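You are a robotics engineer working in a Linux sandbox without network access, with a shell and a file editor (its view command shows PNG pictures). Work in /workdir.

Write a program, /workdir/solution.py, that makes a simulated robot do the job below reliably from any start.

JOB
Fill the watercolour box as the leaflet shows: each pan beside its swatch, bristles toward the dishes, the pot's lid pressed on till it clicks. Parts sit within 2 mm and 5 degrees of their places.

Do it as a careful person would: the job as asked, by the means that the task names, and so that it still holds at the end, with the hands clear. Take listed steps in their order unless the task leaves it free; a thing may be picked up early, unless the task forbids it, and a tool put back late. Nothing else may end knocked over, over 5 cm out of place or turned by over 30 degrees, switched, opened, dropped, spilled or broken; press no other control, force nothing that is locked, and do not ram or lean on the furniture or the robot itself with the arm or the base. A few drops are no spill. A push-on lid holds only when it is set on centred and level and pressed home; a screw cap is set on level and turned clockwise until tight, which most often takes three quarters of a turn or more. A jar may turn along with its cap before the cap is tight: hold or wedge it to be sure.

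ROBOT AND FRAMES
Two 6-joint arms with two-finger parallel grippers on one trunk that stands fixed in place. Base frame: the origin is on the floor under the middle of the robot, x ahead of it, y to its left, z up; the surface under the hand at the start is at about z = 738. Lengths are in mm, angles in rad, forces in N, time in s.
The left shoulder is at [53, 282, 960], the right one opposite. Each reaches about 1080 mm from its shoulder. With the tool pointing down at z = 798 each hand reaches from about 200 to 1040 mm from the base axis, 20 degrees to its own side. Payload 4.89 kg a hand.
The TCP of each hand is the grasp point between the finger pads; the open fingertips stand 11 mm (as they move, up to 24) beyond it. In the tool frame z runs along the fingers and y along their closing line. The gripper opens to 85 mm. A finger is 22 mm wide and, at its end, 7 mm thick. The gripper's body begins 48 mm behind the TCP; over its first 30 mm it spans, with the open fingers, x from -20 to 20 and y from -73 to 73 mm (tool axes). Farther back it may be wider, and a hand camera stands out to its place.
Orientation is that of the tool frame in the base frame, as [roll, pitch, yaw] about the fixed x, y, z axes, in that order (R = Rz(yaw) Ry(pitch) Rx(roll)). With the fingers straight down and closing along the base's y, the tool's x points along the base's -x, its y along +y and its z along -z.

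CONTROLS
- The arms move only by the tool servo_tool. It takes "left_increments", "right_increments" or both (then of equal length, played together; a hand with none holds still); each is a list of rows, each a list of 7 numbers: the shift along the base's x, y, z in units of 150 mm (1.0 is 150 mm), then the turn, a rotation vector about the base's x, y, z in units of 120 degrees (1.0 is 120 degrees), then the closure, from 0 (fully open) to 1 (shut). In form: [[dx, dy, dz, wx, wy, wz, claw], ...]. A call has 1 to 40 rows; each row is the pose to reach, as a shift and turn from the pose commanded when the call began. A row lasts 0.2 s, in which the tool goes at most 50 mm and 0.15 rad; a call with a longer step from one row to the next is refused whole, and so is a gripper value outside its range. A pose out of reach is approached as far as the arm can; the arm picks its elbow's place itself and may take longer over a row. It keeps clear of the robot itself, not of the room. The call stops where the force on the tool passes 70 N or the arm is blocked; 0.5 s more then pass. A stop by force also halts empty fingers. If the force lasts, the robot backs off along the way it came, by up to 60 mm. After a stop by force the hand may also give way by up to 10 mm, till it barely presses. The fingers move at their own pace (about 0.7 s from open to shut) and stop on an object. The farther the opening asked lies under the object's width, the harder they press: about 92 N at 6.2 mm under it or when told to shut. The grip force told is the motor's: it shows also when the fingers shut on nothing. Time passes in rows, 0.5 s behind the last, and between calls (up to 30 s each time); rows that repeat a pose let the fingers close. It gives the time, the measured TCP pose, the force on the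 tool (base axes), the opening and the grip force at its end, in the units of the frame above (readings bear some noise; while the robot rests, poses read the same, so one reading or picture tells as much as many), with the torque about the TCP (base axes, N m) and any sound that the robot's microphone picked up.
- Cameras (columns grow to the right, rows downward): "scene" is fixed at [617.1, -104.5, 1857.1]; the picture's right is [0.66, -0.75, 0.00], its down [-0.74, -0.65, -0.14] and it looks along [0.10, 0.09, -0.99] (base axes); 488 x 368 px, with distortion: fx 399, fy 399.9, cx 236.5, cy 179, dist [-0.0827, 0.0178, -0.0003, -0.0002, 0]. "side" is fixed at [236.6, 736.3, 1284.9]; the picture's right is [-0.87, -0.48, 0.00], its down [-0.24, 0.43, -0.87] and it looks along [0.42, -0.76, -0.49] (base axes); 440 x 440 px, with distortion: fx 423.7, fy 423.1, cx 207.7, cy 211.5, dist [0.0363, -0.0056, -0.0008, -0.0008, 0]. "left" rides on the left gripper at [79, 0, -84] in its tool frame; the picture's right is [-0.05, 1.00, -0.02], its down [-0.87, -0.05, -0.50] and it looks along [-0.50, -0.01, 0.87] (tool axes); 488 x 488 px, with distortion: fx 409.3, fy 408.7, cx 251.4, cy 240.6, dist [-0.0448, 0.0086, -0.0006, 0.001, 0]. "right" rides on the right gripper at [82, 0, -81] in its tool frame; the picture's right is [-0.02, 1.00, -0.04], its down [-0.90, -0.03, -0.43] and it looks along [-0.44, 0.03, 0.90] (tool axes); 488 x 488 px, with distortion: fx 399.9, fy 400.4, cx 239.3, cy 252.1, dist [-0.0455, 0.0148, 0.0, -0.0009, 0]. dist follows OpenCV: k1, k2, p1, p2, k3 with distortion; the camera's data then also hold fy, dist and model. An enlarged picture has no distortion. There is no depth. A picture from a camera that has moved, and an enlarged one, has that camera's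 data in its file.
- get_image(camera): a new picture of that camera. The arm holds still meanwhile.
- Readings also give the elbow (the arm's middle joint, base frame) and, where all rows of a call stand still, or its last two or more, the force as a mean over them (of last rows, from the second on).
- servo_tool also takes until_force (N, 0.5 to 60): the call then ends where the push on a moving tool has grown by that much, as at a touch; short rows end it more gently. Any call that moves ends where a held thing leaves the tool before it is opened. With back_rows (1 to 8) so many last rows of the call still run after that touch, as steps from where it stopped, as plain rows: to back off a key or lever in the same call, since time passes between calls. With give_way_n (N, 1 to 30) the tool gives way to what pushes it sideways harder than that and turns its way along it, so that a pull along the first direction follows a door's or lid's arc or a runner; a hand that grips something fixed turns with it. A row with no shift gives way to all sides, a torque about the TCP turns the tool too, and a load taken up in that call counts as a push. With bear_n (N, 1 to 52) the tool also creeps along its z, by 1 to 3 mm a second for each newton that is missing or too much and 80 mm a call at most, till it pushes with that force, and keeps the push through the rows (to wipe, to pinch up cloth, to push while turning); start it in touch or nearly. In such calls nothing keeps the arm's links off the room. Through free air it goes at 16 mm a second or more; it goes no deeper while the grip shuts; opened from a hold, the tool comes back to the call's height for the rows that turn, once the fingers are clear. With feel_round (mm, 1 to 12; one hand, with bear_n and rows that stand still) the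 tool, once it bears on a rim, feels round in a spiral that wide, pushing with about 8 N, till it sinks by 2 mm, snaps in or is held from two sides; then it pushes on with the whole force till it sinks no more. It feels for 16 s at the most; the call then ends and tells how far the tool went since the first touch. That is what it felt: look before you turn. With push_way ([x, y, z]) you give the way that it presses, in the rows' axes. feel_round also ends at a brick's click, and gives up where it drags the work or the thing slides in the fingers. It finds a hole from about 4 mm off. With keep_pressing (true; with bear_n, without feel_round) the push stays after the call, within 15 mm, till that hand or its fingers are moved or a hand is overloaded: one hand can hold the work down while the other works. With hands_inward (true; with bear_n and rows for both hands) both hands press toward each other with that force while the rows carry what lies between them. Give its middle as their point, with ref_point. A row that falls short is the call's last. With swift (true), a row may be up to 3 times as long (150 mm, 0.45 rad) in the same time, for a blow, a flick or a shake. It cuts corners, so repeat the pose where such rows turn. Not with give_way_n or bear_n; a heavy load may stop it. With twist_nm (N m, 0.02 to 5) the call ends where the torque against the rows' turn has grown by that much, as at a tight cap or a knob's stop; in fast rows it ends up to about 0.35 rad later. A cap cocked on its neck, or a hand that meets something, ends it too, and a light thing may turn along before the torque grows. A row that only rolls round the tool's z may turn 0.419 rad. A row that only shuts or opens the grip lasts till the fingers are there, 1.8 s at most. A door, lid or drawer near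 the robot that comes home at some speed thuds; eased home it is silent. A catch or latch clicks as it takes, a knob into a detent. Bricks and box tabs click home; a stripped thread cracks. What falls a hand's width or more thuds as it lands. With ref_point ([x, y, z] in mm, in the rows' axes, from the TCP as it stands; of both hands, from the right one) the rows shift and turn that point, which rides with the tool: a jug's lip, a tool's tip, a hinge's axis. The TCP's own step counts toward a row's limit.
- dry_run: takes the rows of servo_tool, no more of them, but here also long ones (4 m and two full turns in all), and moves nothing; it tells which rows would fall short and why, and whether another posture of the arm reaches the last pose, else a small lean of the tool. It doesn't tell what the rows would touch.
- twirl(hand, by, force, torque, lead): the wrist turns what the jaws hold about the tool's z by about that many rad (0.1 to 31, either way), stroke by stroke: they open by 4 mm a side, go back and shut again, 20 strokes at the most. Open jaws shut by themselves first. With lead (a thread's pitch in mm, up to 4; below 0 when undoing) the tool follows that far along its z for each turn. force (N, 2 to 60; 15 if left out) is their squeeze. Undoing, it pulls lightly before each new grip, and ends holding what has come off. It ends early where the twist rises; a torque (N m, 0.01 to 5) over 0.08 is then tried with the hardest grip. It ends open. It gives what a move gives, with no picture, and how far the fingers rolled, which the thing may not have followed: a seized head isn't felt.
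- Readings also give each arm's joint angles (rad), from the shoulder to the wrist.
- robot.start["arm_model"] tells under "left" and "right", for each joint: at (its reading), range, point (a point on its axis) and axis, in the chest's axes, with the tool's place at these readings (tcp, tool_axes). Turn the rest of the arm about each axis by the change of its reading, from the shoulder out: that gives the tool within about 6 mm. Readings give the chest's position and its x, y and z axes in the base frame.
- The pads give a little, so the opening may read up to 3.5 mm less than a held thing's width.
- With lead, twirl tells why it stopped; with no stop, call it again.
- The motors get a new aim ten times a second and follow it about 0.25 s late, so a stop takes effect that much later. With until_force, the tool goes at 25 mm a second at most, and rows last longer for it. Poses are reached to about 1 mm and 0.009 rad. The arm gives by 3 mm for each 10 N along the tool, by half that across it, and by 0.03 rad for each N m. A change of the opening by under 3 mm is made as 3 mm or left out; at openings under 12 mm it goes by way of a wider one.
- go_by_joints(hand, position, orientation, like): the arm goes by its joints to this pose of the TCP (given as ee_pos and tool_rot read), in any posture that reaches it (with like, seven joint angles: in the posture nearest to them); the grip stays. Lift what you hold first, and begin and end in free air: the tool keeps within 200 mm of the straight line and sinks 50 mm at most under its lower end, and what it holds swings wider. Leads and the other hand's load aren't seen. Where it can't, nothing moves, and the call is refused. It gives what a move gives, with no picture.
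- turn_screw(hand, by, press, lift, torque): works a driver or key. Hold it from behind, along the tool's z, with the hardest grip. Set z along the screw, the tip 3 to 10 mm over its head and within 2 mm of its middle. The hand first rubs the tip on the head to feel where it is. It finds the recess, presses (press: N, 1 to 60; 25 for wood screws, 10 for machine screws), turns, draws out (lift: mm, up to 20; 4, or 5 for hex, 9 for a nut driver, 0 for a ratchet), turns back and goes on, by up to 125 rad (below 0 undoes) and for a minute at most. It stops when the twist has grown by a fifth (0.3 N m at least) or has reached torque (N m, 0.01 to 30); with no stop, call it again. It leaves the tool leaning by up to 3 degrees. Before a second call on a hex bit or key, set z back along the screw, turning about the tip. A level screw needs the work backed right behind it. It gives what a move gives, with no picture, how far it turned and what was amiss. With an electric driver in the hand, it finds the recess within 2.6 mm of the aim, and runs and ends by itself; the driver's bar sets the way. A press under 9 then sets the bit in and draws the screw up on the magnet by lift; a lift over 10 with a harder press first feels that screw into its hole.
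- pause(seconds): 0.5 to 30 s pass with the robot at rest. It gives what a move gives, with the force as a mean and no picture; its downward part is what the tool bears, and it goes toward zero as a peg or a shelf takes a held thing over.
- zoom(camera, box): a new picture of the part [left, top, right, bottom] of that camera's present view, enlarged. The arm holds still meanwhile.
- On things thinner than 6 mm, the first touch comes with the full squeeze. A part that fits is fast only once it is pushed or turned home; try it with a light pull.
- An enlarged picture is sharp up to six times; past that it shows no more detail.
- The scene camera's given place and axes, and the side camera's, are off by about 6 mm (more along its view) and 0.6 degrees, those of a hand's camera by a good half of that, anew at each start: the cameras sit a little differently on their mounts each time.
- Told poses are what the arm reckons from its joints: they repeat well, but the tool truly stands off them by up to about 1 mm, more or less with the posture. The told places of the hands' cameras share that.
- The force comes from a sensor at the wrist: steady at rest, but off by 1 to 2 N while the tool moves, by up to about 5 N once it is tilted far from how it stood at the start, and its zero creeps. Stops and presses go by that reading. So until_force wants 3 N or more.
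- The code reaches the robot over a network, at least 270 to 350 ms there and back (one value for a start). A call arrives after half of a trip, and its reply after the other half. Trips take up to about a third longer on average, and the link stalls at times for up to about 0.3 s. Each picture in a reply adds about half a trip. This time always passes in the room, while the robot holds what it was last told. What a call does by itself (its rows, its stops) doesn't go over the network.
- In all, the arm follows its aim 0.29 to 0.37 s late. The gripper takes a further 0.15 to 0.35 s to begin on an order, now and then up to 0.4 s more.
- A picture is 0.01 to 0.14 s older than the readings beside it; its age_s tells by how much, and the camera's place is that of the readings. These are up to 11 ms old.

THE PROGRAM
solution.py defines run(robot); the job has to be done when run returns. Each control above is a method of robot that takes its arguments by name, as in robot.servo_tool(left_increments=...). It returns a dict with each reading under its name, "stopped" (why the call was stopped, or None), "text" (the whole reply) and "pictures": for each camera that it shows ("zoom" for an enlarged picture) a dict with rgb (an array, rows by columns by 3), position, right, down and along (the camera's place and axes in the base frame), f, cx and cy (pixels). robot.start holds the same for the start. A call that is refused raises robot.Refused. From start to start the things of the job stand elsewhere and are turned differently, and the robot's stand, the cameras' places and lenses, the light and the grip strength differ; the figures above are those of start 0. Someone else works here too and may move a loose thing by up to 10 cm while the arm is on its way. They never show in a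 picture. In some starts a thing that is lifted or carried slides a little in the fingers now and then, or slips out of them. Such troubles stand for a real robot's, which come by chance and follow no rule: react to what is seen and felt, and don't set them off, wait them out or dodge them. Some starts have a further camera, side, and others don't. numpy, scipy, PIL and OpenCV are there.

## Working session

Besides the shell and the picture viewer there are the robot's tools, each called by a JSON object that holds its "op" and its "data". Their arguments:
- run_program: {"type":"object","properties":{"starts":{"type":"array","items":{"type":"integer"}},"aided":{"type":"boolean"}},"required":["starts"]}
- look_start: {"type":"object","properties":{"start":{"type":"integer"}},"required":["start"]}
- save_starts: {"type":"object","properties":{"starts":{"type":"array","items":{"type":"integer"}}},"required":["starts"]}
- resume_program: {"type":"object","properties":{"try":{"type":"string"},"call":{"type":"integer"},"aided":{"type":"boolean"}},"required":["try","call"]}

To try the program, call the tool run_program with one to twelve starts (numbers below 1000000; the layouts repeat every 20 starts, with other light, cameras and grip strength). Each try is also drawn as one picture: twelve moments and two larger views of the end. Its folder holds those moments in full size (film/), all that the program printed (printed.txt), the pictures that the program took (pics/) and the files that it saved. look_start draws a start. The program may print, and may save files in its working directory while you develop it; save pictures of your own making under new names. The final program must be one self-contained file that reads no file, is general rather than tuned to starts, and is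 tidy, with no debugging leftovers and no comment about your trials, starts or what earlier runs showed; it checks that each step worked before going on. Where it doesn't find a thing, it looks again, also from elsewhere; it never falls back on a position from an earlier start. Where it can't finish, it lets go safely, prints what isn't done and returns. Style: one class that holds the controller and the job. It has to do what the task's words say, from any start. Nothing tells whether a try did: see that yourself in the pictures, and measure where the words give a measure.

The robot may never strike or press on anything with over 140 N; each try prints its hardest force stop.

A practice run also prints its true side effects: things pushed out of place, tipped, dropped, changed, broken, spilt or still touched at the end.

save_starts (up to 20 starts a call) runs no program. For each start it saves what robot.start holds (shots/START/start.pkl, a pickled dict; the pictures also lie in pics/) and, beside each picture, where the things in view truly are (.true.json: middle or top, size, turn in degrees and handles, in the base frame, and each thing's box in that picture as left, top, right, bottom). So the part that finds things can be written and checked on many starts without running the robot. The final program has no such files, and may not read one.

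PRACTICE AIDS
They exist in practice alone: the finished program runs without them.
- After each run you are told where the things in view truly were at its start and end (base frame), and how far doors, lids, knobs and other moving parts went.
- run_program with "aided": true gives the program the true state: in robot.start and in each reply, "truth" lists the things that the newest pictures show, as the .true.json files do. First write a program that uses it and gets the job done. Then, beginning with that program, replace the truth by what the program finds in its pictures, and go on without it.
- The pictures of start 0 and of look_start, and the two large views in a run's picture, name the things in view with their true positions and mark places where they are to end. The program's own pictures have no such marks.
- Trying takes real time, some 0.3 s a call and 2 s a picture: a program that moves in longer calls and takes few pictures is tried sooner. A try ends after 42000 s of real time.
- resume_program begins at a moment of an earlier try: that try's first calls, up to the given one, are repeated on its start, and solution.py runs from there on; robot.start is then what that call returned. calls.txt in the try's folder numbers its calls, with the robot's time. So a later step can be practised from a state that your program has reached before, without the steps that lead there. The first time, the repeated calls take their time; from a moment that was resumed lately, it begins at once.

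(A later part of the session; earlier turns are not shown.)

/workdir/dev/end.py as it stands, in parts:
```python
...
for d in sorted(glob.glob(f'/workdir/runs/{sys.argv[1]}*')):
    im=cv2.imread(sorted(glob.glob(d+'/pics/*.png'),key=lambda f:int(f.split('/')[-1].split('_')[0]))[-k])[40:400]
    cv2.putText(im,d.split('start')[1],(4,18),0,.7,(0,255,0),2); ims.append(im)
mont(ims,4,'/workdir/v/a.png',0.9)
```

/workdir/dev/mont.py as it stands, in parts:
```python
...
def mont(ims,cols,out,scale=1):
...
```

{"op": "run_program", "data": {"starts": [302,304,305,309,310,311,314,318,336,341,354,363], "aided": false}}

```text
start 302: the program ran to its end; ended at 1609 s after 701 calls; force stops 0; side effects: none; picture: runs/028_start302/film.png
truly, at the start (base frame, mm): pan rail middle [760.0, 328.0, 755.0], turned 87.0 degrees; pan rail middle [678.0, 328.0, 755.0], turned 92.0 degrees; blue paint pan middle [455.0, -105.0, 751.0], turned 103.0 degrees; red paint pan middle [484.0, -273.0, 756.0], turned 159.0 degrees; black paint pan middle [578.0, -157.0, 756.0], turned -7.0 degrees; beige paint pan middle [441.0, -316.0, 748.0], turned -123.0 degrees; yellow paint pan middle [673.0, -220.0, 756.0], turned -122.0 degrees; teal paint pan middle [553.0, -260.0, 756.0], turned 86.0 degrees; pink paint pan middle [592.0, -291.0, 756.0], turned 119.0 degrees; brown paint pan middle [629.0, -337.0, 756.0], turned -1.0 degrees; green paint pan middle [633.0, -170.0, 756.0], turned -92.0 degrees; grey paint pan middle [593.0, -215.0, 756.0], turned -13.0 degrees; orange paint pan middle [660.0, -267.0, 756.0], turned 111.0 degrees; purple paint pan middle [481.0, -201.0, 756.0], turned -16.0 degrees; paint dish middle [751.0, -151.0, 758.0], turned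 31.0 degrees; paint dish middle [746.0, -229.0, 758.0], turned -104.0 degrees
truly, at the end (base frame, mm): pan rail middle [589.0, 75.0, 768.0], turned -92.0 degrees; pan rail middle [682.0, 71.0, 768.0], turned 88.0 degrees; blue paint pan middle [683.0, 85.0, 776.0], turned 87.0 degrees; red paint pan middle [590.0, 89.0, 776.0], turned -92.0 degrees; black paint pan middle [679.0, 2.0, 776.0], turned 88.0 degrees; beige paint pan middle [441.0, -316.0, 748.0], turned -123.0 degrees; yellow paint pan middle [592.0, 144.0, 776.0], turned -92.0 degrees; teal paint pan middle [684.0, 113.0, 776.0], turned -92.0 degrees; pink paint pan middle [588.0, 61.0, 776.0], turned 88.0 degrees; brown paint pan middle [682.0, 57.0, 776.0], turned 87.0 degrees; green paint pan middle [685.0, 141.0, 776.0], turned -92.0 degrees; grey paint pan middle [680.0, 29.0, 776.0], turned 88.0 degrees; orange paint pan middle [590.0, 116.0, 776.0], turned -92.0 degrees; purple paint pan middle [587.0, 33.0, 776.0], turned 88.0 degrees; paint dish middle [751.0, -151.0, 758.0], turned 31.0 degrees; paint dish middle [746.0, -229.0, 758.0], turned -104.0 degrees
box at [636.2  73.2 765.7], turned -2.43 deg, scale 0.9904, scatter 0.24 mm
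near pan 6: the arm fell short
near pan 6: the arm fell short
near pan 6: the arm fell short
near pan 6: the arm fell short
near pan 6: the arm fell short
near pan 6: the arm fell short
near pan 6: the arm fell short
near pan 6: the arm fell short
near pan 6: the arm fell short
near pan 6: the arm fell short
near pan 6: the arm fell short
near pan 6: the arm fell short
near pan 6: the arm fell short
near pan 6: the arm fell short
near pan 6: the arm fell short
near pan 6: the arm fell short
near pan 6: the arm fell short
near pan 6: the arm fell short
near pan 6: the arm fell short
near pan 6: the arm fell short
near pan 6: the arm fell short
near pan 6: the arm fell short
near pan 6: the arm fell short
near pan 6: the arm fell short
near pan 6: the arm fell short
near pan 6: the arm fell short
near pan 6: the arm fell short
near pan 6: the arm fell short
near pan 6: the arm fell short
near pan 6: the arm fell short
Not done: near pan 6, middle dish, near dish, pot, lid

start 304: the program ran to its end; ended at 1135 s after 576 calls; force stops 0; side effects: none; picture: runs/028_start304/film.png
truly, at the start (base frame, mm): pan rail middle [803.0, 438.0, 761.0], turned -42.0 degrees; pan rail middle [671.0, 447.0, 762.0], turned -55.0 degrees; blue paint pan middle [649.0, -145.0, 763.0], turned -27.0 degrees; red paint pan middle [499.0, -136.0, 758.0], turned 126.0 degrees; black paint pan middle [627.0, -264.0, 763.0], turned -132.0 degrees; beige paint pan middle [493.0, -250.0, 753.0], turned 61.0 degrees; yellow paint pan middle [685.0, -197.0, 763.0], turned -97.0 degrees; teal paint pan middle [588.0, -131.0, 763.0], turned 52.0 degrees; pink paint pan middle [610.0, -176.0, 763.0], turned 139.0 degrees; brown paint pan middle [632.0, -78.0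, 763.0], turned 17.0 degrees; green paint pan middle [684.0, -51.0, 763.0], turned -31.0 degrees; grey paint pan middle [528.0, -43.0, 763.0], turned -98.0 degrees; orange paint pan middle [698.0, -135.0, 763.0], turned 103.0 degrees; purple paint pan middle [690.0, -258.0, 763.0], turned 58.0 degrees; paint dish middle [754.0, -117.0, 765.0], turned 176.0 degrees; paint dish middle [766.0, -189.0, 765.0], turned 100.0 degrees
truly, at the end (base frame, mm): pan rail middle [606.0, 154.0, 775.0], turned -86.0 degrees; pan rail middle [700.0, 160.0, 775.0], turned -86.0 degrees; blue paint pan middle [699.0, 174.0, 783.0], turned -87.0 degrees; red paint pan middle [606.0, 168.0, 783.0], turned 94.0 degrees; black paint pan middle [704.0, 91.0, 783.0], turned -86.0 degrees; beige paint pan middle [611.0, 84.0, 783.0], turned 94.0 degrees; yellow paint pan middle [602.0, 224.0, 783.0], turned -86.0 degrees; teal paint pan middle [697.0, 202.0, 783.0], turned 94.0 degrees; pink paint pan middle [607.0, 140.0, 783.0], turned 94.0 degrees; brown paint pan middle [701.0, 146.0, 783.0], turned 94.0 degrees; green paint pan middle [696.0, 229.0, 783.0], turned -86.0 degrees; grey paint pan middle [703.0, 118.0, 783.0], turned -87.0 degrees; orange paint pan middle [603.0, 196.0, 783.0], turned 94.0 degrees; purple paint pan middle [609.0, 112.0, 783.0], turned 94.0 degrees; paint dish middle [663.0, 15.0, 776.0], turned 174.0 degrees; paint dish middle [609.0, 12.0, 776.0], turned 126.0 degrees
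box at [653.6 157.9 773.4], turned 3.81 deg, scale 0.9969, scatter 0.24 mm
The box is filled.

start 305: the program ran to its end; ended at 1167 s after 568 calls; force stops 0; side effects: none; picture: runs/028_start305/film.png
truly, at the start (base frame, mm): pan rail middle [971.0, 283.0, 748.0], turned -39.0 degrees; pan rail middle [852.0, 250.0, 748.0], turned 83.0 degrees; blue paint pan middle [613.0, -175.0, 739.0], turned 168.0 degrees; red paint pan middle [788.0, -254.0, 749.0], turned -93.0 degrees; black paint pan middle [659.0, 202.0, 749.0], turned 71.0 degrees; beige paint pan middle [578.0, -435.0, 739.0], turned 5.0 degrees; yellow paint pan middle [797.0, -360.0, 749.0], turned 162.0 degrees; teal paint pan middle [728.0, -294.0, 749.0], turned 62.0 degrees; pink paint pan middle [791.0, -305.0, 749.0], turned 44.0 degrees; brown paint pan middle [622.0, -265.0, 749.0], turned 78.0 degrees; green paint pan middle [724.0, -355.0, 749.0], turned 135.0 degrees; grey paint pan middle [748.0, -253.0, 749.0], turned 1.0 degrees; orange paint pan middle [723.0, -406.0, 749.0], turned 67.0 degrees; purple paint pan middle [781.0, -447.0, 749.0], turned 80.0 degrees; paint dish middle [918.0, -256.0, 751.0], turned -135.0 degrees; paint dish middle [852.0, -322.0, 751.0], turned -171.0 degrees
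truly, at the end (base frame, mm): pan rail middle [755.0, -17.0, 761.0], turned -94.0 degrees; pan rail middle [848.0, -24.0, 761.0], turned -94.0 degrees; blue paint pan middle [849.0, -10.0, 769.0], turned -94.0 degrees; red paint pan middle [757.0, -3.0, 769.0], turned -94.0 degrees; black paint pan middle [843.0, -93.0, 769.0], turned 86.0 degrees; beige paint pan middle [750.0, -86.0, 769.0], turned 86.0 degrees; yellow paint pan middle [761.0, 52.0, 769.0], turned 86.0 degrees; teal paint pan middle [851.0, 17.0, 769.0], turned 87.0 degrees; pink paint pan middle [754.0, -31.0, 769.0], turned 85.0 degrees; brown paint pan middle [847.0, -38.0, 769.0], turned 86.0 degrees; green paint pan middle [853.0, 45.0, 769.0], turned 86.0 degrees; grey paint pan middle [845.0, -66.0, 769.0], turned 86.0 degrees; orange paint pan middle [759.0, 24.0, 769.0], turned 86.0 degrees; purple paint pan middle [752.0, -59.0, 769.0], turned -94.0 degrees; paint dish middle [791.0, -161.0, 762.0], turned -119.0 degrees; paint dish middle [738.0, -157.0, 762.0], turned -162.0 degrees
box at [799.2 -19.9 759.8], turned -4.35 deg, scale 0.9891, scatter 0.24 mm
The box is filled.

start 309: the program ran to its end; ended at 1181 s after 565 calls; force stops 0; side effects: none; picture: runs/028_start309/film.png
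truly, at the start (base frame, mm): pan rail middle [846.0, 195.0, 763.0], turned -44.0 degrees; pan rail middle [721.0, 213.0, 763.0], turned 84.0 degrees; blue paint pan middle [454.0, -206.0, 754.0], turned 170.0 degrees; red paint pan middle [426.0, -337.0, 754.0], turned -161.0 degrees; black paint pan middle [463.0, -370.0, 754.0], turned 163.0 degrees; beige paint pan middle [603.0, -366.0, 764.0], turned -166.0 degrees; yellow paint pan middle [584.0, -243.0, 764.0], turned -117.0 degrees; teal paint pan middle [668.0, -437.0, 764.0], turned -138.0 degrees; pink paint pan middle [684.0, -262.0, 764.0], turned -46.0 degrees; brown paint pan middle [609.0, -305.0, 764.0], turned 175.0 degrees; green paint pan middle [680.0, -322.0, 764.0], turned -161.0 degrees; grey paint pan middle [574.0, -441.0, 764.0], turned 21.0 degrees; orange paint pan middle [654.0, -390.0, 764.0], turned -19.0 degrees; purple paint pan middle [528.0, -400.0, 764.0], turned 129.0 degrees; paint dish middle [732.0, -307.0, 766.0], turned -106.0 degrees; paint dish middle [743.0, -409.0, 766.0], turned 132.0 degrees
truly, at the end (base frame, mm): pan rail middle [620.0, -33.0, 776.0], turned -95.0 degrees; pan rail middle [711.0, -41.0, 776.0], turned -95.0 degrees; blue paint pan middle [712.0, -27.0, 783.0], turned -95.0 degrees; red paint pan middle [621.0, -19.0, 783.0], turned -95.0 degrees; black paint pan middle [705.0, -109.0, 783.0], turned -95.0 degrees; beige paint pan middle [614.0, -101.0, 783.0], turned -95.0 degrees; yellow paint pan middle [626.0, 35.0, 783.0], turned -95.0 degrees; teal paint pan middle [715.0, 0.0, 783.0], turned -95.0 degrees; pink paint pan middle [620.0, -47.0, 783.0], turned -95.0 degrees; brown paint pan middle [710.0, -55.0, 783.0], turned 85.0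 degrees; green paint pan middle [718.0, 27.0, 783.0], turned -95.0 degrees; grey paint pan middle [708.0, -81.0, 783.0], turned 85.0 degrees; orange paint pan middle [623.0, 8.0, 783.0], turned 85.0 degrees; purple paint pan middle [617.0, -74.0, 783.0], turned -95.0 degrees; paint dish middle [654.0, -175.0, 777.0], turned -96.0 degrees; paint dish middle [602.0, -171.0, 777.0], turned 159.0 degrees
box at [665.7 -36.7 773.5], turned -4.87 deg, scale 0.9717, scatter 0.25 mm
The box is filled.

start 310: the program ran to its end; ended at 1277 s after 621 calls; force stops 0; side effects: none; picture: runs/028_start310/film.png
truly, at the start (base frame, mm): pan rail middle [945.0, 323.0, 745.0], turned 151.0 degrees; pan rail middle [796.0, 389.0, 747.0], turned -61.0 degrees; blue paint pan middle [774.0, -397.0, 748.0], turned -58.0 degrees; red paint pan middle [624.0, -249.0, 738.0], turned 2.0 degrees; black paint pan middle [620.0, -334.0, 740.0], turned 166.0 degrees; beige paint pan middle [631.0, -390.0, 743.0], turned 124.0 degrees; yellow paint pan middle [806.0, -320.0, 748.0], turned 143.0 degrees; teal paint pan middle [775.0, -194.0, 748.0], turned -157.0 degrees; pink paint pan middle [832.0, -276.0, 748.0], turned 62.0 degrees; brown paint pan middle [746.0, -324.0, 748.0], turned -4.0 degrees; green paint pan middle [879.0, -381.0, 748.0], turned 99.0 degrees; grey paint pan middle [744.0, -269.0, 748.0], turned -175.0 degrees; orange paint pan middle [654.0, -117.0, 748.0], turned -54.0 degrees; purple paint pan middle [837.0, -193.0, 748.0], turned -35.0 degrees; paint dish middle [922.0, -119.0, 750.0], turned -8.0 degrees; paint dish middle [903.0, -316.0, 750.0], turned -15.0 degrees
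truly, at the end (base frame, mm): pan rail middle [828.0, 38.0, 760.0], turned 94.0 degrees; pan rail middle [735.0, 32.0, 760.0], turned -86.0 degrees; blue paint pan middle [827.0, 52.0, 768.0], turned 94.0 degrees; red paint pan middle [734.0, 45.0, 768.0], turned 94.0 degrees; black paint pan middle [833.0, -32.0, 768.0], turned -86.0 degrees; beige paint pan middle [739.0, -38.0, 768.0], turned -86.0 degrees; yellow paint pan middle [730.0, 101.0, 768.0], turned 93.0 degrees; teal paint pan middle [825.0, 80.0, 768.0], turned -86.0 degrees; pink paint pan middle [736.0, 18.0, 768.0], turned 94.0 degrees; brown paint pan middle [829.0, 24.0, 768.0], turned -86.0 degrees; green paint pan middle [823.0, 107.0, 768.0], turned 94.0 degrees; grey paint pan middle [831.0, -4.0, 768.0], turned -86.0 degrees; orange paint pan middle [732.0, 74.0, 768.0], turned 93.0 degrees; purple paint pan middle [738.0, -10.0, 768.0], turned 94.0 degrees; paint dish middle [790.0, -106.0, 761.0], turned -6.0 degrees; paint dish middle [737.0, -110.0, 761.0], turned 6.0 degrees
box at [781.6  36.8 758.1], turned 3.47 deg, scale 0.9971, scatter 0.31 mm
far brush: to be looked at again
The box is filled.

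start 311: the program ran to its end; ended at 1334 s after 620 calls; force stops 0; side effects: none; picture: runs/028_start311/film.png
truly, at the start (base frame, mm): pan rail middle [797.0, 261.0, 751.0], turned 6.0 degrees; pan rail middle [707.0, 406.0, 751.0], turned -128.0 degrees; blue paint pan middle [666.0, -199.0, 752.0], turned 131.0 degrees; red paint pan middle [586.0, -240.0, 752.0], turned -143.0 degrees; black paint pan middle [647.0, -321.0, 752.0], turned 127.0 degrees; beige paint pan middle [512.0, -372.0, 742.0], turned 116.0 degrees; yellow paint pan middle [735.0, -181.0, 752.0], turned 25.0 degrees; teal paint pan middle [558.0, -104.0, 752.0], turned -176.0 degrees; pink paint pan middle [686.0, -366.0, 752.0], turned -1.0 degrees; brown paint pan middle [757.0, -254.0, 752.0], turned 7.0 degrees; green paint pan middle [730.0, -347.0, 752.0], turned 170.0 degrees; grey paint pan middle [593.0, -294.0, 752.0], turned -128.0 degrees; orange paint pan middle [749.0, -307.0, 752.0], turned -102.0 degrees; purple paint pan middle [638.0, -266.0, 752.0], turned -120.0 degrees; paint dish middle [798.0, -189.0, 754.0], turned -100.0 degrees; paint dish middle [812.0, -304.0, 754.0], turned 180.0 degrees
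truly, at the end (base frame, mm): pan rail middle [719.0, 42.0, 764.0], turned -83.0 degrees; pan rail middle [626.0, 32.0, 764.0], turned 97.0 degrees; blue paint pan middle [718.0, 56.0, 772.0], turned -83.0 degrees; red paint pan middle [624.0, 46.0, 772.0], turned -83.0 degrees; black paint pan middle [728.0, -26.0, 772.0], turned -83.0 degrees; beige paint pan middle [634.0, -38.0, 772.0], turned -82.0 degrees; yellow paint pan middle [618.0, 101.0, 772.0], turned 97.0 degrees; teal paint pan middle [715.0, 84.0, 772.0], turned -83.0 degrees; pink paint pan middle [628.0, 18.0, 772.0], turned 97.0 degrees; brown paint pan middle [721.0, 29.0, 772.0], turned 97.0 degrees; green paint pan middle [711.0, 112.0, 772.0], turned 97.0 degrees; grey paint pan middle [724.0, 1.0, 772.0], turned -83.0 degrees; orange paint pan middle [621.0, 73.0, 772.0], turned -83.0 degrees; purple paint pan middle [631.0, -10.0, 772.0], turned -83.0 degrees; paint dish middle [690.0, -104.0, 765.0], turned -88.0 degrees; paint dish middle [637.0, -109.0, 765.0], turned -154.0 degrees
box at [673.6  37.6 762.6], turned 6.87 deg, scale 0.9934, scatter 0.26 mm
near rail: the rail slipped out of the fingers
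near pan 4: the pan slipped out of the fingers
The box is filled.

start 314: the program ran to its end; ended at 1257 s after 597 calls; force stops 0; side effects: none; picture: runs/028_start314/film.png
truly, at the start (base frame, mm): pan rail middle [870.0, 221.0, 754.0], turned 89.0 degrees; pan rail middle [799.0, 220.0, 754.0], turned 87.0 degrees; blue paint pan middle [630.0, -236.0, 745.0], turned 163.0 degrees; red paint pan middle [649.0, -343.0, 750.0], turned -57.0 degrees; black paint pan middle [830.0, -280.0, 754.0], turned -100.0 degrees; beige paint pan middle [611.0, -426.0, 745.0], turned 78.0 degrees; yellow paint pan middle [802.0, -359.0, 754.0], turned 15.0 degrees; teal paint pan middle [757.0, -303.0, 754.0], turned -91.0 degrees; pink paint pan middle [740.0, -253.0, 754.0], turned 146.0 degrees; brown paint pan middle [768.0, -460.0, 747.0], turned -102.0 degrees; green paint pan middle [845.0, -224.0, 754.0], turned 121.0 degrees; grey paint pan middle [850.0, -347.0, 754.0], turned -50.0 degrees; orange paint pan middle [687.0, -375.0, 754.0], turned 69.0 degrees; purple paint pan middle [839.0, -457.0, 745.0], turned 28.0 degrees; paint dish middle [914.0, -245.0, 756.0], turned 147.0 degrees; paint dish middle [921.0, -350.0, 756.0], turned -17.0 degrees
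truly, at the end (base frame, mm): pan rail middle [746.0, -28.0, 766.0], turned -86.0 degrees; pan rail middle [834.0, -22.0, 766.0], turned -86.0 degrees; blue paint pan middle [833.0, -10.0, 773.0], turned -86.0 degrees; red paint pan middle [745.0, -15.0, 773.0], turned 94.0 degrees; black paint pan middle [839.0, -88.0, 773.0], turned -86.0 degrees; beige paint pan middle [751.0, -94.0, 773.0], turned -86.0 degrees; yellow paint pan middle [741.0, 37.0, 773.0], turned 94.0 degrees; teal paint pan middle [831.0, 17.0, 773.0], turned -86.0 degrees; pink paint pan middle [747.0, -41.0, 773.0], turned 94.0 degrees; brown paint pan middle [835.0, -35.0, 773.0], turned 94.0 degrees; green paint pan middle [829.0, 43.0, 773.0], turned 94.0 degrees; grey paint pan middle [837.0, -61.0, 773.0], turned 94.0 degrees; orange paint pan middle [743.0, 10.0, 773.0], turned 94.0 degrees; purple paint pan middle [749.0, -68.0, 773.0], turned 94.0 degrees; paint dish middle [799.0, -158.0, 767.0], turned 147.0 degrees; paint dish middle [750.0, -161.0, 767.0], turned -7.0 degrees
box at [791.1 -24.  763.4], turned 3.70 deg, scale 0.9356, scatter 0.22 mm
far pan 2: the fingers did not close on the pan
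The box is filled.

start 318: the program ran to its end; ended at 3421 s after 1853 calls; force stops 0; side effects: none; picture: runs/028_start318/film.png
truly, at the start (base frame, mm): pan rail middle [822.0, 357.0, 747.0], turned 64.0 degrees; pan rail middle [709.0, 351.0, 747.0], turned 105.0 degrees; blue paint pan middle [603.0, -227.0, 748.0], turned -92.0 degrees; red paint pan middle [553.0, -193.0, 743.0], turned 83.0 degrees; black paint pan middle [732.0, -118.0, 748.0], turned -143.0 degrees; beige paint pan middle [600.0, -91.0, 748.0], turned 114.0 degrees; yellow paint pan middle [779.0, -277.0, 748.0], turned -59.0 degrees; teal paint pan middle [695.0, -259.0, 748.0], turned -145.0 degrees; pink paint pan middle [752.0, -233.0, 748.0], turned 23.0 degrees; brown paint pan middle [641.0, -341.0, 748.0], turned -48.0 degrees; green paint pan middle [679.0, -302.0, 748.0], turned -33.0 degrees; grey paint pan middle [691.0, -182.0, 748.0], turned -132.0 degrees; orange paint pan middle [750.0, -188.0, 748.0], turned 80.0 degrees; purple paint pan middle [695.0, -130.0, 748.0], turned -121.0 degrees; paint dish middle [800.0, -134.0, 750.0], turned 95.0 degrees; paint dish middle [875.0, -206.0, 750.0], turned -119.0 degrees
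truly, at the end (base frame, mm): pan rail middle [661.0, 87.0, 760.0], turned -85.0 degrees; pan rail middle [752.0, 96.0, 760.0], turned 95.0 degrees; blue paint pan middle [751.0, 110.0, 767.0], turned -85.0 degrees; red paint pan middle [659.0, 100.0, 767.0], turned 95.0 degrees; black paint pan middle [758.0, 28.0, 767.0], turned -85.0 degrees; beige paint pan middle [667.0, 18.0, 767.0], turned -85.0 degrees; yellow paint pan middle [654.0, 155.0, 767.0], turned -85.0 degrees; teal paint pan middle [748.0, 137.0, 767.0], turned -84.0 degrees; pink paint pan middle [662.0, 73.0, 767.0], turned 95.0 degrees; brown paint pan middle [753.0, 83.0, 767.0], turned -85.0 degrees; green paint pan middle [746.0, 165.0, 767.0], turned -84.0 degrees; grey paint pan middle [756.0, 56.0, 767.0], turned -84.0 degrees; orange paint pan middle [657.0, 128.0, 767.0], turned 95.0 degrees; purple paint pan middle [665.0, 46.0, 767.0], turned -85.0 degrees; paint dish middle [720.0, -46.0, 761.0], turned 101.0 degrees; paint dish middle [668.0, -51.0, 761.0], turned -101.0 degrees
box at [701.8  89.9 757.5], turned 4.52 deg, scale 0.9764, scatter 0.21 mm
lid: the lid slipped out of the fingers
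Not done: lid

start 336: the program ran to its end; ended at 3033 s after 1358 calls; force stops 3, the hardest at 72 N; side effects: none; picture: runs/028_start336/film.png
truly, at the start (base frame, mm): pan rail middle [970.0, 356.0, 757.0], turned -110.0 degrees; pan rail middle [843.0, 324.0, 760.0], turned 70.0 degrees; blue paint pan middle [582.0, -114.0, 752.0], turned -23.0 degrees; red paint pan middle [605.0, -198.0, 752.0], turned 18.0 degrees; black paint pan middle [680.0, -236.0, 761.0], turned 87.0 degrees; beige paint pan middle [610.0, -274.0, 752.0], turned -169.0 degrees; yellow paint pan middle [792.0, -258.0, 761.0], turned -22.0 degrees; teal paint pan middle [762.0, -202.0, 761.0], turned -130.0 degrees; pink paint pan middle [816.0, -202.0, 761.0], turned -151.0 degrees; brown paint pan middle [775.0, -305.0, 761.0], turned 100.0 degrees; green paint pan middle [832.0, -302.0, 761.0], turned 27.0 degrees; grey paint pan middle [806.0, -134.0, 761.0], turned -102.0 degrees; orange paint pan middle [750.0, -151.0, 761.0], turned -81.0 degrees; purple paint pan middle [738.0, -257.0, 761.0], turned 121.0 degrees; paint dish middle [898.0, -156.0, 763.0], turned 29.0 degrees; paint dish middle [880.0, -223.0, 763.0], turned 132.0 degrees
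truly, at the end (base frame, mm): pan rail middle [753.0, 83.0, 773.0], turned 90.0 degrees; pan rail middle [842.0, 84.0, 773.0], turned -90.0 degrees; blue paint pan middle [841.0, 97.0, 780.0], turned -90.0 degrees; red paint pan middle [752.0, 96.0, 780.0], turned -90.0 degrees; black paint pan middle [842.0, 18.0, 780.0], turned 90.0 degrees; beige paint pan middle [753.0, 18.0, 780.0], turned -90.0 degrees; yellow paint pan middle [753.0, 149.0, 780.0], turned -90.0 degrees; teal paint pan middle [841.0, 124.0, 780.0], turned -90.0 degrees; pink paint pan middle [753.0, 70.0, 780.0], turned -90.0 degrees; brown paint pan middle [841.0, 71.0, 780.0], turned 90.0 degrees; green paint pan middle [841.0, 150.0, 780.0], turned 90.0 degrees; grey paint pan middle [842.0, 45.0, 780.0], turned -90.0 degrees; orange paint pan middle [752.0, 122.0, 780.0], turned -90.0 degrees; purple paint pan middle [753.0, 44.0, 780.0], turned -90.0 degrees; paint dish middle [798.0, -49.0, 773.0], turned 41.0 degrees; paint dish middle [748.0, -49.0, 773.0], turned 139.0 degrees
box at [791.4  82.2 770.3], turned -1.79 deg, scale 0.9348, scatter 0.23 mm
lid: the lid is no longer where it was
far brush: to be looked at again
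Not done: lid

start 341: the program ran to its end; ended at 1241 s after 603 calls; force stops 0; side effects: none; picture: runs/028_start341/film.png
truly, at the start (base frame, mm): pan rail middle [952.0, 240.0, 753.0], turned -110.0 degrees; pan rail middle [838.0, 187.0, 753.0], turned 77.0 degrees; blue paint pan middle [801.0, -310.0, 754.0], turned 134.0 degrees; red paint pan middle [656.0, -227.0, 754.0], turned -39.0 degrees; black paint pan middle [718.0, -424.0, 754.0], turned -48.0 degrees; beige paint pan middle [705.0, -509.0, 746.0], turned -81.0 degrees; yellow paint pan middle [680.0, -317.0, 754.0], turned 118.0 degrees; teal paint pan middle [654.0, -385.0, 754.0], turned -16.0 degrees; pink paint pan middle [852.0, -419.0, 754.0], turned -83.0 degrees; brown paint pan middle [740.0, -455.0, 754.0], turned 42.0 degrees; green paint pan middle [754.0, -270.0, 754.0], turned 149.0 degrees; grey paint pan middle [741.0, -336.0, 754.0], turned 89.0 degrees; orange paint pan middle [819.0, -471.0, 754.0], turned -16.0 degrees; purple paint pan middle [801.0, -364.0, 754.0], turned 19.0 degrees; paint dish middle [881.0, -318.0, 756.0], turned -8.0 degrees; paint dish middle [916.0, -418.0, 756.0], turned -175.0 degrees
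truly, at the end (base frame, mm): pan rail middle [744.0, -61.0, 766.0], turned 88.0 degrees; pan rail middle [835.0, -63.0, 766.0], turned -92.0 degrees; blue paint pan middle [835.0, -50.0, 773.0], turned -92.0 degrees; red paint pan middle [745.0, -47.0, 773.0], turned 88.0 degrees; black paint pan middle [833.0, -131.0, 773.0], turned 88.0 degrees; beige paint pan middle [742.0, -129.0, 773.0], turned 88.0 degrees; yellow paint pan middle [747.0, 8.0, 773.0], turned 88.0 degrees; teal paint pan middle [836.0, -22.0, 773.0], turned 88.0 degrees; pink paint pan middle [744.0, -74.0, 773.0], turned -92.0 degrees; brown paint pan middle [835.0, -77.0, 773.0], turned 88.0 degrees; green paint pan middle [837.0, 5.0, 773.0], turned 88.0 degrees; grey paint pan middle [834.0, -104.0, 773.0], turned -92.0 degrees; orange paint pan middle [746.0, -20.0, 773.0], turned 88.0 degrees; purple paint pan middle [743.0, -102.0, 773.0], turned 88.0 degrees; paint dish middle [785.0, -200.0, 767.0], turned 13.0 degrees; paint dish middle [734.0, -198.0, 767.0], turned -156.0 degrees
box at [790.8 -60.6 763.6], turned -1.89 deg, scale 0.9709, scatter 0.22 mm
far pan 1: the fingers did not close on the pan
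The box is filled.

start 354: the program ran to its end; ended at 1252 s after 587 calls; force stops 0; side effects: none; picture: runs/028_start354/film.png
truly, at the start (base frame, mm): pan rail middle [870.0, 221.0, 754.0], turned 89.0 degrees; pan rail middle [799.0, 220.0, 754.0], turned 87.0 degrees; blue paint pan middle [630.0, -236.0, 745.0], turned 163.0 degrees; red paint pan middle [650.0, -343.0, 750.0], turned -60.0 degrees; black paint pan middle [830.0, -280.0, 754.0], turned -100.0 degrees; beige paint pan middle [611.0, -426.0, 745.0], turned 78.0 degrees; yellow paint pan middle [802.0, -359.0, 754.0], turned 15.0 degrees; teal paint pan middle [757.0, -303.0, 754.0], turned -91.0 degrees; pink paint pan middle [740.0, -253.0, 754.0], turned 146.0 degrees; brown paint pan middle [773.0, -459.0, 747.0], turned -120.0 degrees; green paint pan middle [845.0, -224.0, 754.0], turned 121.0 degrees; grey paint pan middle [850.0, -347.0, 754.0], turned -50.0 degrees; orange paint pan middle [687.0, -375.0, 754.0], turned 69.0 degrees; purple paint pan middle [843.0, -456.0, 745.0], turned 27.0 degrees; paint dish middle [914.0, -245.0, 756.0], turned 147.0 degrees; paint dish middle [921.0, -350.0, 756.0], turned -17.0 degrees
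truly, at the end (base frame, mm): pan rail middle [746.0, -27.0, 766.0], turned -86.0 degrees; pan rail middle [835.0, -21.0, 766.0], turned -86.0 degrees; blue paint pan middle [833.0, -7.0, 773.0], turned -86.0 degrees; red paint pan middle [746.0, -14.0, 773.0], turned 94.0 degrees; black paint pan middle [839.0, -86.0, 773.0], turned -86.0 degrees; beige paint pan middle [750.0, -92.0, 773.0], turned -86.0 degrees; yellow paint pan middle [742.0, 38.0, 773.0], turned 94.0 degrees; teal paint pan middle [832.0, 19.0, 773.0], turned 94.0 degrees; pink paint pan middle [747.0, -40.0, 773.0], turned 94.0 degrees; brown paint pan middle [836.0, -34.0, 773.0], turned 94.0 degrees; green paint pan middle [830.0, 44.0, 773.0], turned 94.0 degrees; grey paint pan middle [837.0, -60.0, 773.0], turned 94.0 degrees; orange paint pan middle [743.0, 12.0, 773.0], turned 94.0 degrees; purple paint pan middle [749.0, -66.0, 773.0], turned 94.0 degrees; paint dish middle [800.0, -157.0, 767.0], turned 153.0 degrees; paint dish middle [750.0, -160.0, 767.0], turned -14.0 degrees
box at [790.9 -24.  763.4], turned 3.80 deg, scale 0.9316, scatter 0.30 mm
The box is filled.

start 363: the program ran to its end; ended at 1261 s after 602 calls; force stops 0; side effects: none; picture: runs/028_start363/film.png
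truly, at the start (base frame, mm): pan rail middle [793.0, 374.0, 763.0], turned 104.0 degrees; pan rail middle [691.0, 372.0, 763.0], turned 111.0 degrees; blue paint pan middle [546.0, -178.0, 754.0], turned -97.0 degrees; red paint pan middle [559.0, -247.0, 754.0], turned 163.0 degrees; black paint pan middle [560.0, -370.0, 754.0], turned -151.0 degrees; beige paint pan middle [772.0, -267.0, 764.0], turned 13.0 degrees; yellow paint pan middle [748.0, -228.0, 764.0], turned -47.0 degrees; teal paint pan middle [616.0, -394.0, 764.0], turned -30.0 degrees; pink paint pan middle [707.0, -262.0, 764.0], turned 112.0 degrees; brown paint pan middle [753.0, -314.0, 764.0], turned 70.0 degrees; green paint pan middle [702.0, -312.0, 764.0], turned -56.0 degrees; grey paint pan middle [673.0, -227.0, 764.0], turned -116.0 degrees; orange paint pan middle [715.0, -376.0, 764.0], turned 135.0 degrees; purple paint pan middle [737.0, -431.0, 756.0], turned 97.0 degrees; paint dish middle [850.0, -201.0, 766.0], turned 172.0 degrees; paint dish middle [855.0, -289.0, 766.0], turned -175.0 degrees
truly, at the end (base frame, mm): pan rail middle [752.0, 26.0, 776.0], turned 97.0 degrees; pan rail middle [660.0, 15.0, 776.0], turned 97.0 degrees; blue paint pan middle [750.0, 40.0, 784.0], turned -83.0 degrees; red paint pan middle [658.0, 29.0, 784.0], turned -83.0 degrees; black paint pan middle [760.0, -43.0, 784.0], turned -83.0 degrees; beige paint pan middle [668.0, -54.0, 784.0], turned 97.0 degrees; yellow paint pan middle [652.0, 83.0, 784.0], turned -83.0 degrees; teal paint pan middle [747.0, 67.0, 784.0], turned 97.0 degrees; pink paint pan middle [662.0, 1.0, 784.0], turned 97.0 degrees; brown paint pan middle [754.0, 12.0, 784.0], turned 97.0 degrees; green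 paint pan middle [743.0, 94.0, 784.0], turned -83.0 degrees; grey paint pan middle [757.0, -15.0, 784.0], turned -83.0 degrees; orange paint pan middle [656.0, 56.0, 784.0], turned -83.0 degrees; purple paint pan middle [665.0, -26.0, 784.0], turned -83.0 degrees; paint dish middle [722.0, -119.0, 777.0], turned 170.0 degrees; paint dish middle [671.0, -125.0, 777.0], turned -158.0 degrees
box at [707.9  21.4 773.1], turned 6.55 deg, scale 0.9866, scatter 0.24 mm
The box is filled.
```

View /workdir/runs/028_start318/film.png

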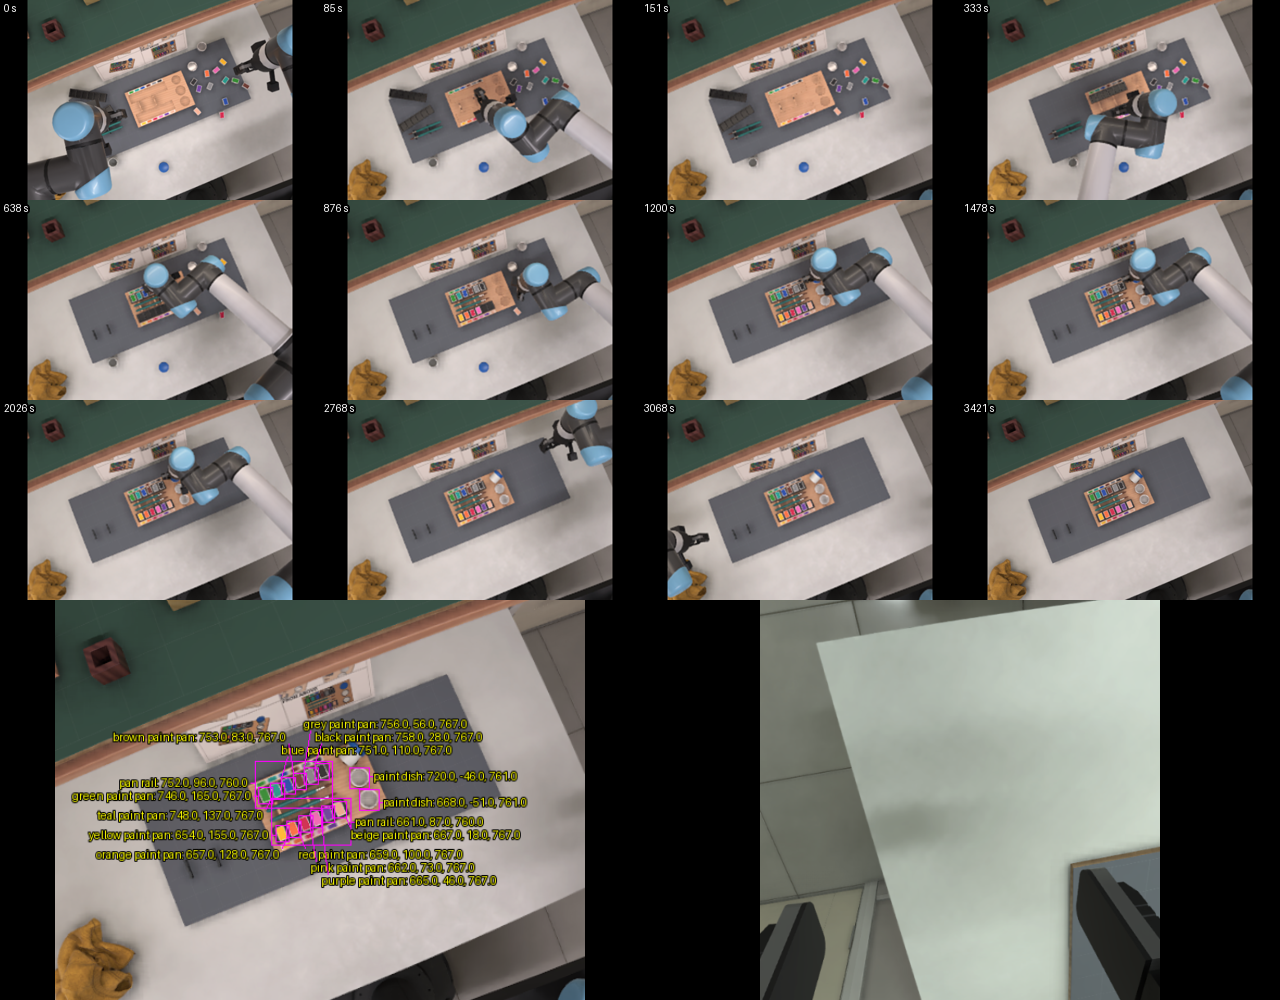

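View /workdir/runs/028_start336/film.png

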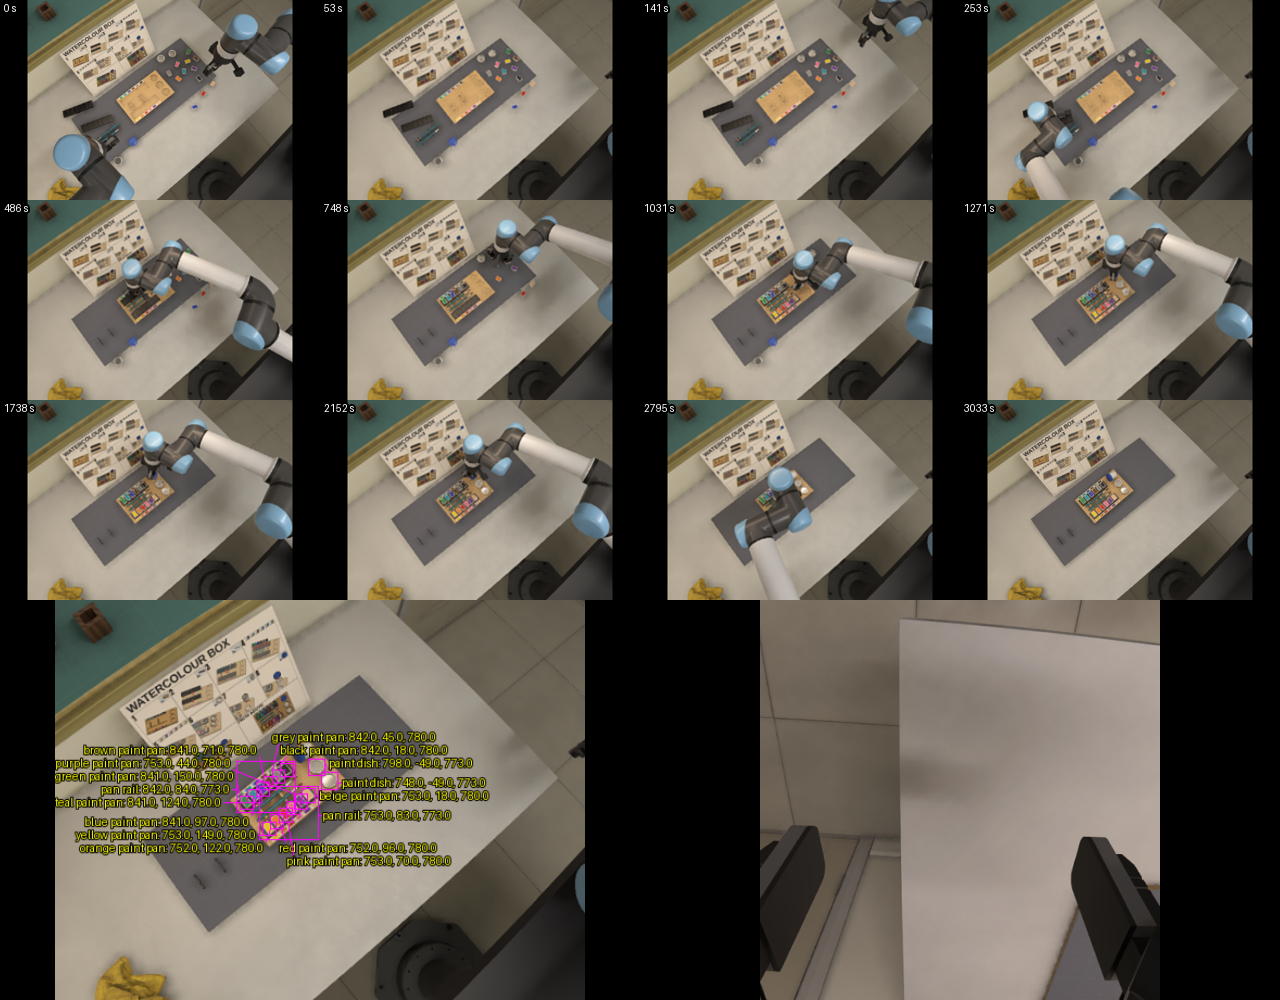

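View /workdir/runs/028_start302/film.png

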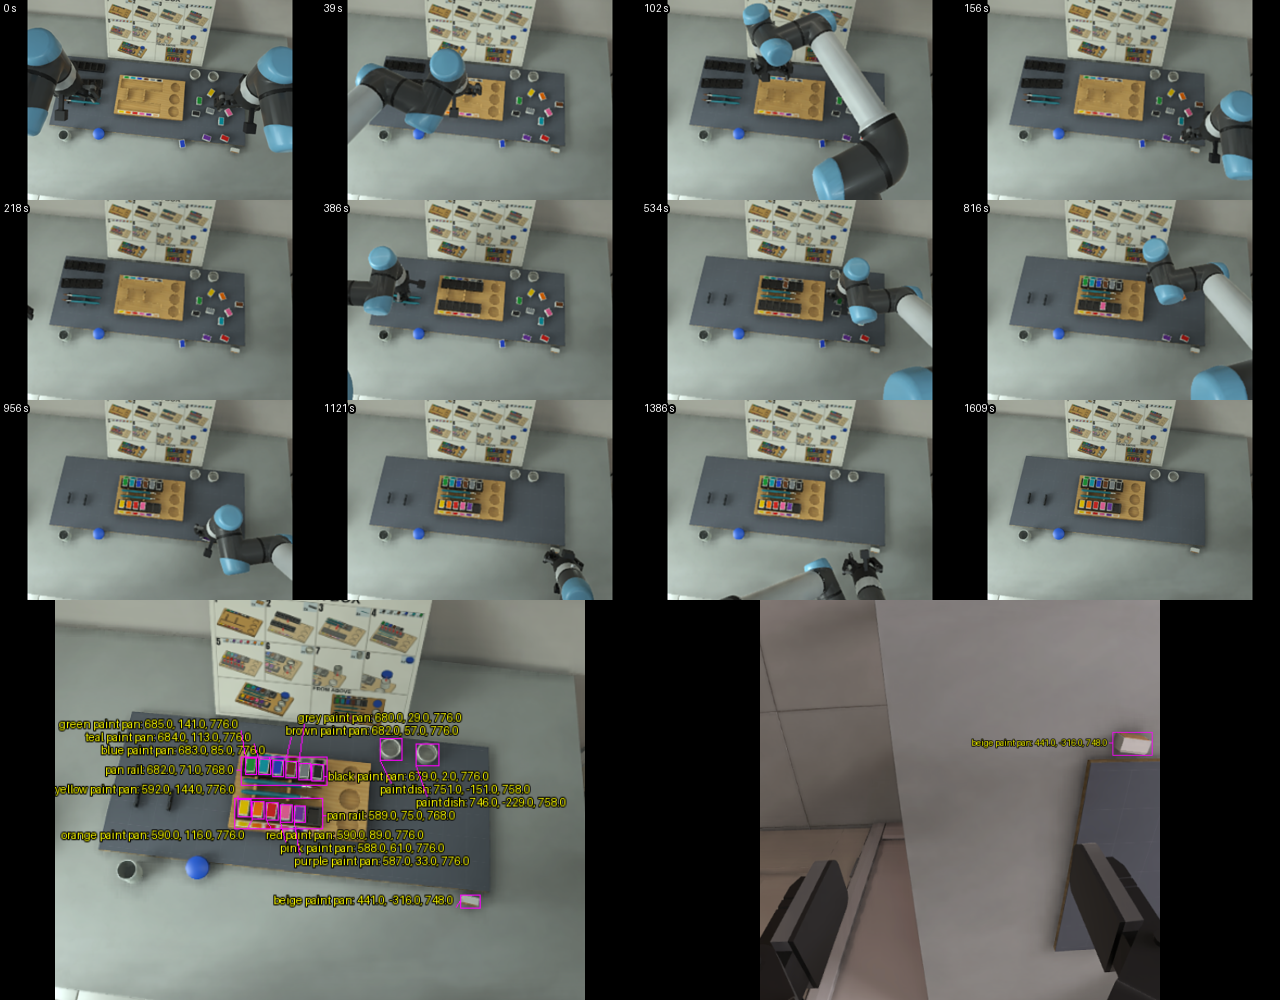

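```bash
cd /workdir
ls runs/028_start336/film; cat runs/028_start336/pics/$(ls runs/028_start336/pics | grep json | tail -1) | tr -d ' \n' | cut -c1-600; grep -v -E "servo_tool$|get_image$|zoom$" runs/028_start336/calls.txt | head
```

```text
00_0s.png
01_53s.png
02_141s.png
03_253s.png
04_486s.png
05_748s.png
06_1031s.png
07_1271s.png
08_1738s.png
09_2152s.png
10_2795s.png
11_3033s.png
{"position":[786.9,-105.2,924.0],"right":[-0.7408,0.6717,0.0046],"down":[0.5856,0.6426,0.4942],"along":[0.329,0.3688,-0.8694],"f":421.6,"cx":249.8,"cy":237.1,"fy":422.0,"dist":[-0.0895,0.0345,0.0014,-0.0007,0],"model":"radial","age_s":0.033}
```

```bash
cd /workdir && cat dev/mont.py; cat > dev/seq.py <<'EOF'
"""pictures of a clean run with their call numbers: seq.py run first last step [cols scale]"""
import sys,glob,cv2,numpy as np
from mont import mont
d='/workdir/runs/'+sys.argv[1]; a,b,st=map(int,sys.argv[2:5])
calls=[l.split() for l in open(d+'/calls.txt')]
pc=[c for c in calls if c[3]!='servo_tool']
fs=sorted([f for f in glob.glob(d+'/pics/*.png')],key=lambda f:int(f.split('/')[-1].split('_')[0]))[-len(pc):]
ims=[]
for c,f in [(c,f) for c,f in zip(pc,fs) if a<=int(c[0])<=b][::st]:
    im=cv2.resize(cv2.imread(f),(488,488)); cv2.putText(im,c[0],(4,30),0,1.1,(0,255,0),2); ims.append(im)
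mont(ims,int(sys.argv[5]) if len(sys.argv)>5 else 6,'/workdir/v/a.png',float(sys.argv[6]) if len(sys.argv)>6 else .55)
print(len(pc),len(glob.glob(d+'/pics/*.png')),' '.join(c[0]+c[3][0] if c[3]!='servo_tool' else '.' for c in calls[a-1:b]).replace('. ','.'))
EOF
cd dev; python seq.py 028_start336 530 640 1
```

```text
import sys,cv2,numpy as np
def mont(ims,cols,out,scale=1):
    h=max(i.shape[0] for i in ims); w=max(i.shape[1] for i in ims)
    rows=(len(ims)+cols-1)//cols
    M=np.zeros((rows*h,cols*w,3),np.uint8)
    for k,i in enumerate(ims):
        if i.ndim==2: i=np.dstack([i]*3)
        M[k//cols*h:k//cols*h+i.shape[0],k%cols*w:k%cols*w+i.shape[1]]=i
    if scale!=1: M=cv2.resize(M,None,fx=scale,fy=scale,interpolation=cv2.INTER_AREA if scale<1 else cv2.INTER_CUBIC)
    cv2.imwrite(out,M)
if __name__=='__main__':
    mont([cv2.imread(f) for f in sys.argv[4:]],int(sys.argv[2]),sys.argv[1],float(sys.argv[3]))
409 413 .......537g .539g .541g .543g .545g .....551g ........560g .562g ........571g ....576g .......584g .586g .......594g ....599g ........608g .610g .......618g ....623g ......630g .632g .......640g
```

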